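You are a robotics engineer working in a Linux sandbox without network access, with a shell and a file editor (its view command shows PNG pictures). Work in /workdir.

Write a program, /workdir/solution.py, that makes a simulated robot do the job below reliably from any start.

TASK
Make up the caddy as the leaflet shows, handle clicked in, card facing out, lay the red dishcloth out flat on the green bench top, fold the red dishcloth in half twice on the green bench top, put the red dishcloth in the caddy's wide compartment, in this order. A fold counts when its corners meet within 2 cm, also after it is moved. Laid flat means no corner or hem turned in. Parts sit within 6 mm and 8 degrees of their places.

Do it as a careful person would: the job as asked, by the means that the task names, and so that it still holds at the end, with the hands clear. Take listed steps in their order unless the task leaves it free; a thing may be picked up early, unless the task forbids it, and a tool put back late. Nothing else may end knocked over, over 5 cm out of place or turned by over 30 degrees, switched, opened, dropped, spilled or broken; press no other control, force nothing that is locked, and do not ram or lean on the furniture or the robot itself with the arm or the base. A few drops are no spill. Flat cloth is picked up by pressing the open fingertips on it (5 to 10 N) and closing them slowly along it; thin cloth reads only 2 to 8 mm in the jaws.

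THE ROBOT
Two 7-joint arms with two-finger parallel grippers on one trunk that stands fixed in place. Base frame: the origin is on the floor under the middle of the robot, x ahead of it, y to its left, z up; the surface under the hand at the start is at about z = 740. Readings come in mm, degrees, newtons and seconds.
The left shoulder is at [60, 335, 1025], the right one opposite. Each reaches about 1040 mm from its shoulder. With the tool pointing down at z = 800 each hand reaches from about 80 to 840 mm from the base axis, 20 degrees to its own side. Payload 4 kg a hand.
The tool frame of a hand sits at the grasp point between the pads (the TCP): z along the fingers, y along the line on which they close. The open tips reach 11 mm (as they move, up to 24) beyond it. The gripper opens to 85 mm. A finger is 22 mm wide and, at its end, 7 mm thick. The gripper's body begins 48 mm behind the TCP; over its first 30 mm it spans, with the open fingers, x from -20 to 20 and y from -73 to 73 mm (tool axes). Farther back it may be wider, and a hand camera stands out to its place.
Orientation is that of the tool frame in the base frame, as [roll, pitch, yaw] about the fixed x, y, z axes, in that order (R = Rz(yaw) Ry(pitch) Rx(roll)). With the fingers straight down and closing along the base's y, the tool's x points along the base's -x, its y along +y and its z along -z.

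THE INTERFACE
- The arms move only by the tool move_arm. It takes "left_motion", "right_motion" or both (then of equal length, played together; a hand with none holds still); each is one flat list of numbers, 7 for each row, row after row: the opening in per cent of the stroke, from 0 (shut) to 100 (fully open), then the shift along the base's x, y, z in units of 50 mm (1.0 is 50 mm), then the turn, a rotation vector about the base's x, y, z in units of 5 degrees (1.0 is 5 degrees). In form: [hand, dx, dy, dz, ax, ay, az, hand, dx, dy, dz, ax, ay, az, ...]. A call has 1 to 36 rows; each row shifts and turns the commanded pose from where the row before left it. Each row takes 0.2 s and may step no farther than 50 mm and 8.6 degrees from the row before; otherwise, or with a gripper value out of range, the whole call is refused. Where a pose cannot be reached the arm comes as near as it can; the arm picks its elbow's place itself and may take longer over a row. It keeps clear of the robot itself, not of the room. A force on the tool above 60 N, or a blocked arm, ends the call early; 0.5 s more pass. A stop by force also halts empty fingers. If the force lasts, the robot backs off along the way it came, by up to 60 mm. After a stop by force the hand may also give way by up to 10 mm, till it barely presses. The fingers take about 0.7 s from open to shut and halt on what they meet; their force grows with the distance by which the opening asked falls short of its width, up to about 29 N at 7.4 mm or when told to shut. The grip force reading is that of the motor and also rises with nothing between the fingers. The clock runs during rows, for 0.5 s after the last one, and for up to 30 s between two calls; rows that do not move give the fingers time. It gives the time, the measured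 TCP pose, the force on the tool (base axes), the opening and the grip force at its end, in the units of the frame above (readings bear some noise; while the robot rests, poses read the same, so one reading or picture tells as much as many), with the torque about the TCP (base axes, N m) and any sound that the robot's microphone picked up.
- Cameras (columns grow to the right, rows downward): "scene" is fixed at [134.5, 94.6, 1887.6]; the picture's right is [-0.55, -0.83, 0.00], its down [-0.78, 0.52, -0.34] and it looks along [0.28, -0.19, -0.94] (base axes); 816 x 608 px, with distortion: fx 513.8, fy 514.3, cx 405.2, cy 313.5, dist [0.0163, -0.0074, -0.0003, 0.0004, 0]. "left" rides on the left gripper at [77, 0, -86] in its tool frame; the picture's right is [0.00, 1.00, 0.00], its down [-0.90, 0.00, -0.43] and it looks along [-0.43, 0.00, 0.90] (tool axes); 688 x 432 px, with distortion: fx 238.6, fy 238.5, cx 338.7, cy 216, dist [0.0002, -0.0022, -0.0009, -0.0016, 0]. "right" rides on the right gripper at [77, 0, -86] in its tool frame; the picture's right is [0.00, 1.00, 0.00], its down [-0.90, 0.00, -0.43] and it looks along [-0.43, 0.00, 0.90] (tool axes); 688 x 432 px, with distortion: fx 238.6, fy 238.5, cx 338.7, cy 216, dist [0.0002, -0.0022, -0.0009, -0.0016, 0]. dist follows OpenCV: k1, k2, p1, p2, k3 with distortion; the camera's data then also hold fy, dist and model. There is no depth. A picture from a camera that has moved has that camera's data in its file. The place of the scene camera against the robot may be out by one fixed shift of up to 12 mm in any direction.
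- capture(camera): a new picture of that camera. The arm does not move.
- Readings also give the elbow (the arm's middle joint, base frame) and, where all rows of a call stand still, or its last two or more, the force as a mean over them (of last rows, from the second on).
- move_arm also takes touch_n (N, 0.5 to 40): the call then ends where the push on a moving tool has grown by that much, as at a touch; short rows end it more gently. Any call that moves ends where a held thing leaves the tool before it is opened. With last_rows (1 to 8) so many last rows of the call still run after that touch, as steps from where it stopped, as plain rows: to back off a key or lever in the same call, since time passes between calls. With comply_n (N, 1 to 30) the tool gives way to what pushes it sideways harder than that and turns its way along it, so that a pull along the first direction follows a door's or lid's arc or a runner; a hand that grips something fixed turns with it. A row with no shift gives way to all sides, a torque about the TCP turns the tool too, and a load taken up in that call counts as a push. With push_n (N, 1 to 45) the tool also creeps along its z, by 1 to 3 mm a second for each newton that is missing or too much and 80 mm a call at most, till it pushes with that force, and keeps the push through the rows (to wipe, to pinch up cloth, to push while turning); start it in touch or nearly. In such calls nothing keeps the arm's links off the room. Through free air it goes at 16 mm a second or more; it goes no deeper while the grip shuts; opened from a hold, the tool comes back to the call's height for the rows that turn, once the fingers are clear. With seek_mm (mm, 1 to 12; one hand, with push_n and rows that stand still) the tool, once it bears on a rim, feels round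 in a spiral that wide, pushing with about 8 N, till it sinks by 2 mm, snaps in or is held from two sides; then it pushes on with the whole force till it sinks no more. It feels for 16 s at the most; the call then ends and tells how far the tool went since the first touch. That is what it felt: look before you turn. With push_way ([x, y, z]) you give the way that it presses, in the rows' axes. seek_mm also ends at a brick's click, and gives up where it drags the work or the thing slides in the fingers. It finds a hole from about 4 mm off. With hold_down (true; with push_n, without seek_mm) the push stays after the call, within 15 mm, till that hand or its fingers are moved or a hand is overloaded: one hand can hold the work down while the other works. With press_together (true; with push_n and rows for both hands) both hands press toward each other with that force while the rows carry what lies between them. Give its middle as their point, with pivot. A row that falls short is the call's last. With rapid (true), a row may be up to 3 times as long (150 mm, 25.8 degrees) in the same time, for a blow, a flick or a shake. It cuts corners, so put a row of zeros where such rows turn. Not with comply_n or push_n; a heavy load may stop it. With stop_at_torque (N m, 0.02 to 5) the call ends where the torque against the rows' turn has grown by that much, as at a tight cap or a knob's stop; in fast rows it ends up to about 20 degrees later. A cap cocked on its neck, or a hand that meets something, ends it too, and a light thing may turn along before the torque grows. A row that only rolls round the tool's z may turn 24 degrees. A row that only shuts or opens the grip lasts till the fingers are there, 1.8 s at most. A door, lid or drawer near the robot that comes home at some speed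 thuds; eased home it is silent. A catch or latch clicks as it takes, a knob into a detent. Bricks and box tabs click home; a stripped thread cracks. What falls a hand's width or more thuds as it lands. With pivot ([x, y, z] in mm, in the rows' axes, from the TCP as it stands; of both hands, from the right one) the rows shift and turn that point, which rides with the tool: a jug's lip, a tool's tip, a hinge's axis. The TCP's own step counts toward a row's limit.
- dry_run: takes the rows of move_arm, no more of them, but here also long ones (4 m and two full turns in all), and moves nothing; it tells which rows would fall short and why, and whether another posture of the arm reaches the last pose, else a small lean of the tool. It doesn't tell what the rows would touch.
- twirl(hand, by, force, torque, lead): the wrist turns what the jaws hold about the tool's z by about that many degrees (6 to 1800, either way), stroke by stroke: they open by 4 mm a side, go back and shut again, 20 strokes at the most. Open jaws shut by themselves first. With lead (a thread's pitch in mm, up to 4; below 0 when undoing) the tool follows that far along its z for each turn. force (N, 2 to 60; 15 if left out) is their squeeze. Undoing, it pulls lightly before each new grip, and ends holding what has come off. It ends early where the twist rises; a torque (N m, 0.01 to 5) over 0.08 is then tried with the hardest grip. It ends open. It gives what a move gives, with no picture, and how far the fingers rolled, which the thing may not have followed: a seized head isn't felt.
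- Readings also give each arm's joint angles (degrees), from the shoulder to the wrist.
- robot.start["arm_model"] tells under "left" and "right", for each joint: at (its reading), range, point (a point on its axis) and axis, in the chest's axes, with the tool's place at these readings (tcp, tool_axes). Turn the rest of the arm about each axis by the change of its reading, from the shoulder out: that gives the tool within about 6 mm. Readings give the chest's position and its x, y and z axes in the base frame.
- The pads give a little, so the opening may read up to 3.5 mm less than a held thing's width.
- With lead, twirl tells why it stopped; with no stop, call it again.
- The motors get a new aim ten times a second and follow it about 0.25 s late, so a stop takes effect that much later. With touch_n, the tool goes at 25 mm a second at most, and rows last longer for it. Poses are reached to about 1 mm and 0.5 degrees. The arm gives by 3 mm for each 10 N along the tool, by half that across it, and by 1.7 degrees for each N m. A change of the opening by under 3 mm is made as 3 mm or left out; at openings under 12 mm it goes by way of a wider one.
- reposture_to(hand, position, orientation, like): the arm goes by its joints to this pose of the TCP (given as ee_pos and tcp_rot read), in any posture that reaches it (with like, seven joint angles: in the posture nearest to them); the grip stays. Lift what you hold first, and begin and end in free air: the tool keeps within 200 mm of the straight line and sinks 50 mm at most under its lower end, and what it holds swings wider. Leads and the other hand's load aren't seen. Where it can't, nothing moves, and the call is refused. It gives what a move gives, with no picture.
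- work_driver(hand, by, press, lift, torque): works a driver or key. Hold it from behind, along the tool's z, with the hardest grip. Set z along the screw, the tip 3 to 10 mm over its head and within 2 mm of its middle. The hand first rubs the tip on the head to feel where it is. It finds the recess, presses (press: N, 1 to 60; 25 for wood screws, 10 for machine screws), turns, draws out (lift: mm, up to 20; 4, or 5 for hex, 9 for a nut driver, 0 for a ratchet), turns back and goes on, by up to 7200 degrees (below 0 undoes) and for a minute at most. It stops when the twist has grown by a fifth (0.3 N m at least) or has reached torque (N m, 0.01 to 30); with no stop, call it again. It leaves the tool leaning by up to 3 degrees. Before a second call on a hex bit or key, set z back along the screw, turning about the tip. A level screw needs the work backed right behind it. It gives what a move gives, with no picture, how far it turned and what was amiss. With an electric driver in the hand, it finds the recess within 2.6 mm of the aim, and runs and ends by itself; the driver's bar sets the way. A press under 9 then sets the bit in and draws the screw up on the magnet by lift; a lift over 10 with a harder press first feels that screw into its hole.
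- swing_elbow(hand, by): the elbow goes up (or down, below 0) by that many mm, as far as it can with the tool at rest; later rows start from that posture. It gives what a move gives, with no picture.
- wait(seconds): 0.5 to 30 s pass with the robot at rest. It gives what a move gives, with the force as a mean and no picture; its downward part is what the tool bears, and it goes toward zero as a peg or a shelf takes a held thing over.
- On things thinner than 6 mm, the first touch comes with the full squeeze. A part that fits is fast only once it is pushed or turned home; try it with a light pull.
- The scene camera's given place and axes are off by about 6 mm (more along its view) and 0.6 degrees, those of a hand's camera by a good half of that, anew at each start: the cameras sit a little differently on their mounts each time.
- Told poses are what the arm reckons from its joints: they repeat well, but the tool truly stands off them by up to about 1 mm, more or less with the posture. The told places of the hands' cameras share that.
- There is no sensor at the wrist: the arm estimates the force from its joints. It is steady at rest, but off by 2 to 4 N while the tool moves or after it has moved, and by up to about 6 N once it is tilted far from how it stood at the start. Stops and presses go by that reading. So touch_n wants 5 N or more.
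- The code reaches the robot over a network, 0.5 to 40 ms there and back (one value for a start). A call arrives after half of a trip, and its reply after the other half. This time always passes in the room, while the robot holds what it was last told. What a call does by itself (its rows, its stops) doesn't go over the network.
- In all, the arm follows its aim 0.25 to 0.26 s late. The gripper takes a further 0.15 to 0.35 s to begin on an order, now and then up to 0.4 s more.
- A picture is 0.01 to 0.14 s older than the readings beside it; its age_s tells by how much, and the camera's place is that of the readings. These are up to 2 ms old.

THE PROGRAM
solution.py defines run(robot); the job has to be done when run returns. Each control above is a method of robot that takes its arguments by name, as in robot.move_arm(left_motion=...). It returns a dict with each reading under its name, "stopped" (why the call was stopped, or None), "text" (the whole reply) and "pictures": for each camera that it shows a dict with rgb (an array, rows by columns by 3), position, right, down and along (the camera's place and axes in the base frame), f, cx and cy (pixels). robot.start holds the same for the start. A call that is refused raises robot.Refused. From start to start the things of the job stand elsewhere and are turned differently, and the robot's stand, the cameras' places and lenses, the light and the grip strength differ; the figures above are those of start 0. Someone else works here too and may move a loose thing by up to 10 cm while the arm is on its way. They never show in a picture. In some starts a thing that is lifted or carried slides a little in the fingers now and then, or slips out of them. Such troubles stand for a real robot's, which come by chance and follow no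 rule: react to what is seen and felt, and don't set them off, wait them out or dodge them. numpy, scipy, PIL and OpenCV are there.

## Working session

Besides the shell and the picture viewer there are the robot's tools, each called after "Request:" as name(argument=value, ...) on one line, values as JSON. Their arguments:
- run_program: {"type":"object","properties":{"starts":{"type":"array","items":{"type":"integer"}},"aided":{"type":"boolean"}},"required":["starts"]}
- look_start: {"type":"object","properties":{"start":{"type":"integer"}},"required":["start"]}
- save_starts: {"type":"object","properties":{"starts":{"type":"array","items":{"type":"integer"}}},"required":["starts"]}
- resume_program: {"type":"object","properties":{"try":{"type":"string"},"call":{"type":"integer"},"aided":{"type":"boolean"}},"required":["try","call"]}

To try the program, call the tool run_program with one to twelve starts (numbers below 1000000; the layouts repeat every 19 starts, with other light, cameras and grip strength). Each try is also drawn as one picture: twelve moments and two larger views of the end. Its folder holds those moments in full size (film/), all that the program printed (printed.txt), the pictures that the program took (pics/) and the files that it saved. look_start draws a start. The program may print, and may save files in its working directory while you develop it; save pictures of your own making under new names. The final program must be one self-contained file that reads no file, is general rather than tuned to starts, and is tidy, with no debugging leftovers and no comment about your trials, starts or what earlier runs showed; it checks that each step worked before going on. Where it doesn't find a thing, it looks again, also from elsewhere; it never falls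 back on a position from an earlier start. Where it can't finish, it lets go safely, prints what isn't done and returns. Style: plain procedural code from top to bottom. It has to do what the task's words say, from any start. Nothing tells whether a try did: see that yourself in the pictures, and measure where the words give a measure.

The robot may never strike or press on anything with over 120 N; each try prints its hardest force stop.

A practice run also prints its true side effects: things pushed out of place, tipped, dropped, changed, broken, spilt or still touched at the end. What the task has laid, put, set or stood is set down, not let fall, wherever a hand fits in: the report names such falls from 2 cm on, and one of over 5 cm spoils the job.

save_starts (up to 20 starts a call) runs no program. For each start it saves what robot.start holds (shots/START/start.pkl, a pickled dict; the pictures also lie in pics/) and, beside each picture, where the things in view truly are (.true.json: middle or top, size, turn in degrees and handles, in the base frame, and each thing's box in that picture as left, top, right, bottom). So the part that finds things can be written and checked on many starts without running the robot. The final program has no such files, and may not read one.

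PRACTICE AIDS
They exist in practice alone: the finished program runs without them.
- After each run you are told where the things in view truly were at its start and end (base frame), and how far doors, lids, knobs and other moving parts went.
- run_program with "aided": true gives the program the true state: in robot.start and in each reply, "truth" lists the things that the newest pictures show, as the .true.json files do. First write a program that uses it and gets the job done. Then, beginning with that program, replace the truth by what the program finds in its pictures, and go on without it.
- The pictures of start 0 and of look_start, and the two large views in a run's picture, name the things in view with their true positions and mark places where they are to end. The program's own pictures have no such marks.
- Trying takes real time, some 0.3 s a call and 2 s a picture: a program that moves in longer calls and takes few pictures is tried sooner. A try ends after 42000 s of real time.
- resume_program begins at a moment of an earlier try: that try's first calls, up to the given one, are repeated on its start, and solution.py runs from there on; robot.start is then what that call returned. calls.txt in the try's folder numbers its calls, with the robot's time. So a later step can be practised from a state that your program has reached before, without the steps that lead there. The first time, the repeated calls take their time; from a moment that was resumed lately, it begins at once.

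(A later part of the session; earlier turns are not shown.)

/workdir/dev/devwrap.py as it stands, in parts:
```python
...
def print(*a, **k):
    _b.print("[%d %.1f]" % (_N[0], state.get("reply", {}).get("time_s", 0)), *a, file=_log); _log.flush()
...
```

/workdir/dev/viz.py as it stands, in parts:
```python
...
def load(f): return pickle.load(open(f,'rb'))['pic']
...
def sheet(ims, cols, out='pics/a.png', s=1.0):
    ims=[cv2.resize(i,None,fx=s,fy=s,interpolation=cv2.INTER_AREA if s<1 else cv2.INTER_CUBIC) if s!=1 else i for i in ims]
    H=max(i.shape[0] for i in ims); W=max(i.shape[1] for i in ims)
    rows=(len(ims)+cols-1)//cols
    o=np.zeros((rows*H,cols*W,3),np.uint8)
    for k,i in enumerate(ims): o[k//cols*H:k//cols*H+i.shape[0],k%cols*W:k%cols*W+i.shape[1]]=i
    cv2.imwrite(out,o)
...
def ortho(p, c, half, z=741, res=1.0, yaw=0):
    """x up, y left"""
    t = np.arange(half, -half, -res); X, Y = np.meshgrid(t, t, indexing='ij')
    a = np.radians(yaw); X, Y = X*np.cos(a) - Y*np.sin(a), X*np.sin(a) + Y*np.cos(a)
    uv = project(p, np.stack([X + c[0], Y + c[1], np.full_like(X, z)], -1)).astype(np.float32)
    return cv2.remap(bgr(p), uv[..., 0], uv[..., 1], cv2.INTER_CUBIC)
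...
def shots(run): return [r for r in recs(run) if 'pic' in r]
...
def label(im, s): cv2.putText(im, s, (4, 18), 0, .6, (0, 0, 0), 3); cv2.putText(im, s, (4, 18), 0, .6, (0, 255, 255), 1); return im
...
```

```bash
cd /workdir; cat dev/e6.py dev/e13.py dev/e15.py; cat dev/pp.py dev/cl.py dev/calls.py
```

```text
SIDE = 290.0
def corner_spot(hand, k, inset=20):
    s = k["tip"] + inset * k["inward"]
    yaw = nearest_yaw(hand, s, angle_of(k["inward"]), near=easy_yaw(hand, s))
    state["flip", hand] = wrap(yaw - angle_of(k["inward"]))
    return pose(s, 0, yaw)
def yaw_for(hand, xy, inward):
    return nearest_yaw(hand, xy, inward + state["flip", hand], 360)
def show(k): print("corner", k["tip"], "angle %.0f" % k["angle"], k["lengths"], "blunt %.1f" % k["blunt"], k["inward"])
def trail(hand, zone):
    way = np.array([0, SIDE_OF[hand]], float); o = other(hand)
    start, end = zone - way * 170, zone + way * 220
    yaw = nearest_yaw(hand, start, angle_of(way))
    top = within_reach(hand, pose(start, BENCH_Z + TIP + SIDE * 1.414 + 5, yaw))
    set_opening(o, 85)
    move(o, rest_pose(o))
    move(hand, within_reach(hand, shifted(here(hand), dz=200)), top)
    take("scene"); TC()
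    move(hand, within_reach(hand, pose(zone + way * 80, BENCH_Z + 230, yaw)), pose(end, BENCH_Z + 130, yaw), speed=180)
    tip_at = end - way * 330
    move(o, view_pose(o, tip_at, 960, nearest_yaw(o, tip_at, 180, 360)))
    p = take(o); TC()
    k = trailing_corner(cloth_outline(p, tip_at), -way); show(k)
    return k
def get(hand, k, tries=(20, 28, 36)):
    for inset in tries:
        if pinch({hand: corner_spot(hand, k, inset)}): return
    raise Trouble("no pinch")
def dev_main(robot):
    dev_init(robot); ready_arms(); print(robot.start["left_joint angles"], state["reply"]["left_joint angles"], state["reply"]["right_joint angles"])
    b = np.array(T("green bench top")["top"]); front = b[0] - 395
    park_caddy()
    zone = np.array([front + 180, np.clip(b[1] - 45, -80, 60)])
    m = np.array(T("red dishcloth")["centre"][:2])
    move("left", view_pose("left", m, 980, 180))
    k = trailing_corner(cloth_outline(take("left"), m), unit([-1, -1])); show(k); TC()
    get("left", k)
    k = trail("left", zone)
    get("right", k)
    grip("left", 60); move("left", shifted(here("left"), dz=80))
    k = trail("right", zone)
    i = int(np.argmax(k["lengths"])); w = k["ways"][i]; n = k["ways"][1 - i]; n = unit(n - (n @ w) * w)
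    d = np.clip(k["lengths"][i] - 15, 60, 110)
    s = k["tip"] + d * w + 14 * n
    if not pinch({"left": pose(s, 0, nearest_yaw("left", s, angle_of(n)))}): raise Trouble("P")
    span = 0.9 * np.hypot(SIDE - 28, SIDE - 14 - d)
    hl, hr = here("left"), here("right")
    P = lambda x, z: {h: within_reach(h, pose([x, zone[1] + SIDE_OF[h] * span / 2], z, y)) for h, y in (("left", hl[3]), ("right", hr[3]))}
    legs = [P(front + 20, 1040), P(front + 200, 870), P(front + 310, 810)]
    move_both({h: [shifted(here(h), dz=60), legs[0][h]] for h in HANDS}); take("scene"); TC()
    move_both({h: [legs[1][h], legs[2][h]] for h in HANDS}, speed=170)
    grip("left", 50); set_opening("left", 85)
    at = np.array([front + 110, zone[1] + 30])
    move("left", shifted(here("left"), dz=100), view_pose("left", at, 960, 180))
    p = take("left"); TC()
    k = trailing_corner(cloth_outline(p, at), np.array([-1., 0])); show(k)
    get("left", k)
    span = SIDE - 35
    hl, hr = here("left"), here("right")
    hl[3] = yaw_for("left", zone, 225); hr[3] = yaw_for("right", zone, 135)
    legs = [P(front + 100, 1050), P(front - 10, 1050), P(front - 10, 950), P(front + 100, 850), P(front + 300, 790), P(front + 320, 768)]
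    move_both({h: [shifted(here(h), dz=80), legs[0][h]] for h in HANDS}); take("scene"); TC()
    move_both({h: [l[h] for l in legs[1:]] for h in HANDS}, speed=170); take("scene"); TC()
    let_go(HANDS)
    set_opening("left", 85)
    move_both({"right": [rest_pose("right")], "left": [view_pose("left", zone, 1050, 180)]})
    take("left"); TC()
def abreast(spots):
    move_both({h: [shifted(at_height(spots[h], 950), [0, 150 * SIDE_OF[h]]), at_height(spots[h], 900)] for h in HANDS})
def view(xy):
    set_opening("left", 85)
    move_both({"right": [rest_pose("right")], "left": [pose(np.array(xy[:2]), 1030, 180)]})
    p = take("left"); TC(); p["position"] = np.array(p["position"]) + state.get("bias", 0)
    cl = see_cloth(p, xy); cl["oc"] = corners3(); return cl
def release(grips, way, adv, lean, opening):
    for h in grips: set_opening(h, opening); state["holds"].pop(h, None)
    sweep(grips, way, [(adv + 3, 774, lean), (adv + 6, 776, lean), (adv + 9, 778, lean)], 15)
    sweep(grips, way, [(adv + 25, 830, lean), (adv + 25, 890, 0)], 150)
def dev_main(robot):
    dev_init(robot)
    for h in HANDS: ready_arm(h)
    cl = view([400, 20]); oc = cl["oc"]
    d = [oc[np.argmin(np.linalg.norm(oc[:, :2] - k["tip"], axis=1))] - [*k["tip"], 0] for k in cl["corners"]]; print(d)
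    state["bias"] = np.append(np.median([v[:2] for v in d if v[2] < 750], 0), 0); print("bias", state["bias"])
    X = np.array([1., 0]); Y = np.array([0, 1.]); y0 = 20
    l, r = ends(oc[:, :2], True); e = unit(l - r); a = angle_of(e) - 90; n = heading(a)
    spots = {"left": pose(l - 15 * e - 39 * n, 0, 270 + a), "right": pose(r + 15 * e - 39 * n, 0, 90 + a)}
    if not pinch(spots): raise Trouble("pinch")
    G = {"left": pose([0, y0 + 131], 0, 270), "right": pose([0, y0 - 131], 0, 90)}
    sweep(G, X, [(400, 900, 0), (255, 1020, 0)], 200)
    sweep(G, X, [(300, 975, 0), (470, 795, 0), (474, 767, 0)], 150); TC()
    spread(HANDS, X)
    cl = view([410, 20]); oc = cl["oc"][:, :2]
    r, l = fold_line(cl, X); e = unit(l - r); a = angle_of(e) - 90; print("mid", l, r)
    spots = {"left": pose(l - 16 * e, 0, 270 + a), "right": pose(r + 16 * e, 0, 90 + a)}
    if not pinch(spots): raise Trouble("pinch")
    TC()
    G = {"left": pose([0, y0 + 129], 0, 270), "right": pose([0, y0 - 129], 0, 90)}
    sweep(G, X, [(370, 900, 0), (255, 915, 0)], 160); take("scene"); TC()
    sweep(G, X, [(320, 880, 0), (420, 800, 15), (460, 771, 20)]); TC()
    release(G, X, 460, 20, 24)
    cl = view([400, 20]); oc = cl["oc"][:, :2]
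    far, near = fold_line(cl, Y); n = unit(far - near); a = angle_of(n); print("mid", near, far)
    spots = {"left": pose(near + 17 * n, 0, a, 5 * n), "right": pose(far - 15 * n, 0, 180 + a, -5 * n)}
    abreast(spots)
    if not pinch(spots, 46): raise Trouble("pinch")
    TC()
    G = {"left": pose([335, 0], 0, 0, 5 * X), "right": pose([446, 0], 0, 180, -5 * X)}
    sweep(G, -Y, [(-40, 900, 0), (-130, 915, 0)], 160); take("scene"); TC()
    sweep(G, -Y, [(-60, 880, 0), (50, 800, 8), (100, 772, 10)]); TC()
    release(G, -Y, 100, 10, 30)
    cl = view([400, -20]); c = cl["oc"][:, :2].mean(0)
    G = {"left": pose([c[0] + 18, 0], 0, 0, 5 * X), "right": pose([c[0] + 127, 0], 0, 180, -5 * X)}
    spots = {h: shifted(G[h], (c[1] - 40) * Y) for h in HANDS}
    abreast(spots)
    if not pinch(spots, 50): raise Trouble("pinch")
    sweep(G, Y, [(c[1] - 80, 890, 0), (-80, 890, 0)], 160); take("scene"); TC()
    sweep(G, Y, [(-60, 850, 0), (10, 795, 0), (10, 770, 0)]); TC()
    spread(HANDS, Y, 52, 0)
    cl = view([400, -20]); c = cl["oc"][:, :2].mean(0); d = unit(cl["middle"] - c)
    move("left", rest_pose("left"))
    s = pose(c + 50 * d, 0, nearest_yaw("right", c, angle_of(d) + 90))
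    if not pinch({"right": s}, 50): raise Trouble("pinch")
    G = {"right": s}
    sweep(G, -d, [(-60, 920, 0), (-120, 920, 0)], 160); take("scene"); TC()
    sweep(G, -d, [(-100, 880, 0), (10, 795, 0), (10, 770, 0)]); TC()
    spread(["right"], -d, 52, 0)
    view([400, -20])
def abreast(spots):
    move_both({h: [shifted(at_height(spots[h], 950), [0, 150 * SIDE_OF[h]]), at_height(spots[h], 900)] for h in HANDS})
def view(xy):
    set_opening("left", 85)
    move_both({"right": [rest_pose("right")], "left": [pose(np.array(xy[:2]), 1030, 180)]})
    p = take("left"); TC(); p["position"] = np.array(p["position"]) + [-.4, 1.3, 0]
    cl = see_cloth(p, xy); cl["oc"] = corners3(); return cl
def release(grips, way, adv, lean, opening):
    for h in grips: set_opening(h, opening); state["holds"].pop(h, None)
    sweep(grips, way, [(adv + 2, 773, lean), (adv + 4, 775, lean), (adv + 6, 777, lean)], 12)
    take("left"); take("right")
    sweep(grips, way, [(adv + 10, 830, lean), (adv + 10, 890, 0)], 150)
def dev_main(robot):
    dev_init(robot); X = np.array([1., 0]); Y = np.array([0, 1.])
    cl = view([400, 20])
    far, near = fold_line(cl, Y); n = unit(far - near); a = angle_of(n); print("mid", near, far)
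    spots = {"left": pose(near + 27 * n, 0, a, 5 * n), "right": pose(far - 15 * n, 0, 180 + a, -5 * n)}
    abreast(spots)
    if not pinch(spots, 46, 6): raise Trouble("pinch")
    span = np.linalg.norm((here("left") - here("right"))[:2]) - 2; print("span", span)
    G = {"left": pose([345, 0], 0, 0, 5 * X), "right": pose([345 + span, 0], 0, 180, -5 * X)}
    sweep(G, -Y, [(-40, 900, 0), (-150, 915, 0)], 140); TC(); print(width("left"), width("right"))
    sweep(G, -Y, [(-90, 885, 0), (20, 810, 0), (80, 773, 0)]); TC(); print(width("left"), width("right"))
    release(G, -Y, 80, 0, 34)
    for k in range(2):
        cl = view([400, -20]); m, w, size = rectangle_of(cl, -Y); print("rect", m, w, size)
        edge = section(cl, m, w)[0][-1]; print("lip", m + edge * w)
        spots = {h: pose(G[h][:2] - Y * (80 + 15), 0, G[h][3], G[h][4:] + 8 * Y) for h in HANDS}
        abreast(spots)
        for h in HANDS: set_opening(h, 48)
        move_both({h: [at_height(p, 800)] for h, p in spots.items()}); take("left"); take("right")
        if not pinch(spots, 48, 5, 16 * Y): raise Trouble("pinch")
        sweep(G, -Y, [(20, 900, 0), (-80, 925, 0)], 140); TC(); print(width("left"), width("right"))
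        sweep(G, -Y, [(-80, 895, 0), (-45, 875, 0), (45, 800, 0), (80, 773, 0)]); TC(); print(width("left"), width("right"))
        release(G, -Y, 80, 0, 34)
    view([400, -20])
"""pp.py run cols scale n1 n2 ...: whole pictures by call number"""
import sys; sys.path.insert(0,'/workdir')
from dev.viz import *
ns=[int(a) for a in sys.argv[4:]]
sheet([label(bgr(pic(r)),'%d %s'%(r['n'],r['kw']['camera'])) for r in shots(sys.argv[1]) if r['n'] in ns or not ns],int(sys.argv[2]),s=float(sys.argv[3]))
"""sheet of plan views of the hand pictures with true corners: cl.py run... """
import sys; sys.path.insert(0,'/workdir')
from dev.viz import *
def cloth_view(r, half=230, res=1.25):
    p=pic(r); c=tr(r,'red dishcloth')
    if not c: return label(cv2.resize(bgr(p),(int(2*half/res),)*2),str(r['n']))
    oc=np.array(c['own_corners']); m=np.array(c['centre']); im=ortho(p,m,half,res=res)
    for i,q in enumerate(oc):
        u=(int((m[1]+half-q[1])/res),int((m[0]+half-q[0])/res)); cv2.circle(im,u,3,(255,0,0),1); cv2.putText(im,'%d:%d'%(i,q[2]-740),(u[0]+4,u[1]-4),0,.4,(255,0,0),1)
    return label(im,'%s %d %.2f'%(r['file'].split('/')[-2][4:],r['n'],c['lies_open']))
if __name__=='__main__':
    cols=int(sys.argv[1]); ims=[]
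    for run in sys.argv[2:]:
        a=[cloth_view(r) for r in shots(run) if r['kw']['camera']!='scene']
        ims+=a+[a[0]*0]*(-len(a)%cols)
    sheet(ims,cols)
import sys; sys.path.insert(0,'/workdir')
from dev.viz import *
a,b=int(sys.argv[2]),int(sys.argv[3]); t=0
for r in recs(sys.argv[1]):
    if a<=r['n']<=b:
        if r['call']=='capture': print(r['n'],'cap',r['kw']['camera'],r['who'][1:3]); continue
        hs=[h for h in('left','right') if h+'_motion' in r['kw'] or r['kw'].get('hand')==h]
        print(r['n'],'%.1f'%(r['time_s']-t),[w for w in r['who'] if w not in('play','move_both','move','run','dev_main','<module>','_run_code','_run_module_code','run_path')][:2],{k:v for k,v in r['kw'].items() if 'motion' not in k},*['%s n%d %s w%.1f F%s j%s'%(h[0],len(r['kw'].get(h+'_motion',[]))//7,r[h+'_ee_pos'],r[h+'_width'],r[h+'_wrist_force'],[round(x) for x in r[h+'_joint angles']] if len(sys.argv)>4 else '') for h in hs],(r['stopped'] or '')[:50], *[l for l in r['text'].split('\n') if ':' not in l[:30] and not l.startswith('stopped') and 'allow' not in l])
    t=r.get('time_s',t)
```

```bash
cd /workdir; python - <<'E'
import json,numpy as np,glob,pickle
np.set_printoptions(precision=0,suppress=True,linewidth=220)
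for s in range(19):
    T={}
    for f in glob.glob(f'shots/{s}/pics/*.true.json'):
        d=json.load(open(f))
        for t in d['things']: T[t['name']]=t
    b=T['green bench top']['top']; c=T['teal caddy']; cl=np.array(T['red dishcloth']['corners']); tr=T['caddy parts tray']; lf=T.get('caddy leaflet')
    print(s,'f',b[0]-395,'by',b[1],'cad',np.array(c['centre'][:2]),round(c['yaw']),'heap',np.array([cl[:,0].min(),cl[:,0].max(),cl[:,1].min(),cl[:,1].max()]),'tray',np.array(tr['centre'][:2]),round(tr['yaw']),'leaf',(np.array(lf['centre'][:2]),round(lf['yaw'])) if lf else None,'shirt',np.array(T['yellow t-shirt']['centre'][:2]) if 'yellow t-shirt' in T else None)
print(T.keys()); print(T['caddy leaflet'] if 'caddy leaflet' in T else '')
E
python dev/pp.py runs/022_start$(ls runs | grep 022 | head -1 | sed 's/.*start//') 2 1 4 5; ls runs | tail -8
```

```text
0 f 225.0 by -35.0 cad [ 429. -233.] -129 heap [402. 607. -99.  45.] tray [386. 289.] -94 leaf (array([772., -89.]), -80) shirt [748. 360.]
1 f 225.0 by -35.0 cad [ 415. -329.] -100 heap [371. 599.  -2. 102.] tray [380. 270.] -90 leaf (array([739., -46.]), -105) shirt None
2 f 275.0 by 65.0 cad [ 476. -231.] 64 heap [449. 642.  24. 155.] tray [455. 375.] -97 leaf None shirt None
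3 f 225.0 by 65.0 cad [ 438. -163.] 178 heap [340. 523. -35. 123.] tray [400. 402.] -87 leaf (array([773.,  38.]), -102) shirt None
4 f 225.0 by 65.0 cad [ 465. -222.] -50 heap [344. 512. -45. 153.] tray [405. 384.] -86 leaf None shirt None
5 f 225.0 by 65.0 cad [ 413. -153.] 89 heap [374. 547.   4. 146.] tray [396. 401.] -79 leaf (array([743.,  17.]), -107) shirt None
6 f 225.0 by 65.0 cad [ 437. -378.] -128 heap [357. 550. -11. 126.] tray [402. 391.] -94 leaf (array([694., 124.]), -89) shirt None
7 f 225.0 by 65.0 cad [ 451. -239.] -149 heap [417. 603.  39. 197.] tray [412. 373.] -95 leaf (array([816.,  27.]), -95) shirt None
8 f 325.0 by 115.0 cad [ 556. -203.] -19 heap [464. 665.   1. 193.] tray [487. 455.] -87 leaf None shirt None
9 f 225.0 by 65.0 cad [ 441. -133.] -13 heap [397. 574. -25. 121.] tray [401. 364.] -95 leaf (array([800.,  75.]), -103) shirt [748. 460.]
10 f 275.0 by 65.0 cad [ 525. -181.] -88 heap [406. 593. -37. 113.] tray [443. 396.] -96 leaf (array([845.,  15.]), -92) shirt [798. 459.]
11 f 225.0 by 115.0 cad [ 415. -249.] 99 heap [390. 561.  15. 185.] tray [392. 449.] -94 leaf (array([706., 162.]), -95) shirt None
12 f 225.0 by 165.0 cad [444. -85.] 73 heap [445. 638.  63. 251.] tray [389. 497.] -84 leaf (array([784.,  92.]), -94) shirt None
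13 f 225.0 by 65.0 cad [ 419. -128.] -13 heap [423. 629. -60.  99.] tray [410. 403.] -87 leaf None shirt None
14 f 225.0 by 65.0 cad [ 471. -188.] 79 heap [391. 572. -12. 143.] tray [398. 382.] -89 leaf (array([789.,  90.]), -75) shirt None
15 f 225.0 by 65.0 cad [ 420. -199.] 102 heap [412. 603.  10. 169.] tray [405. 373.] -93 leaf (array([765.,  73.]), -94) shirt [748. 460.]
16 f 225.0 by -35.0 cad [ 463. -302.] 116 heap [ 395.  579. -116.   33.] tray [398. 269.] -96 leaf None shirt None
17 f 225.0 by 65.0 cad [ 468. -230.] 26 heap [357. 543.  58. 220.] tray [404. 388.] -84 leaf (array([812.,   9.]), -80) shirt [748. 460.]
18 f 225.0 by 65.0 cad [ 441. -238.] -124 heap [ 381.  559. -108.  116.] tray [404. 392.] -91 leaf (array([777.,  26.]), -85) shirt None
dict_keys(['teal caddy', 'white caddy insert', 'dish gel bottle', 'scouring powder tub', 'pot brush', 'combo price card', 'green scouring pad', 'teal caddy handle', 'red dishcloth', 'green bench top', "caddy's wide compartment", 'caddy parts tray', 'caddy leaflet'])
{'name': 'caddy leaflet', 'centre': [777.0, 26.0, 873.0], 'size': [420.0, 193.0, 265.0], 'yaw': -85.0, 'tilt': 0, 'foot_top_z': [740.0, 1005.0], 'box': [124, 266, 377, 443]}
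021_start12
021_start18
021_start3
021_start8
022_start10
022_start13
022_start18
022_start8
```

```bash
cd /workdir; cat > dev/v3.py <<'E'
import sys,time; sys.path.insert(0,'/workdir')
from dev.viz import *
L=lib()
ims=[]
for run in sorted(glob.glob('runs/02[12]*')):
    S=shots(run); p=pic(S[1]); b=tr(S[1],'green bench top')['top']
    im=ortho(p,(400,-250),450,740,2.5)[70:300]
    ims.append(label(im,'%s f%d r%d'%(run[-7:],b[0]-395,b[1]-600)))
sheet(ims,3)
E
python dev/v3.py
```

```text
(no output)
```

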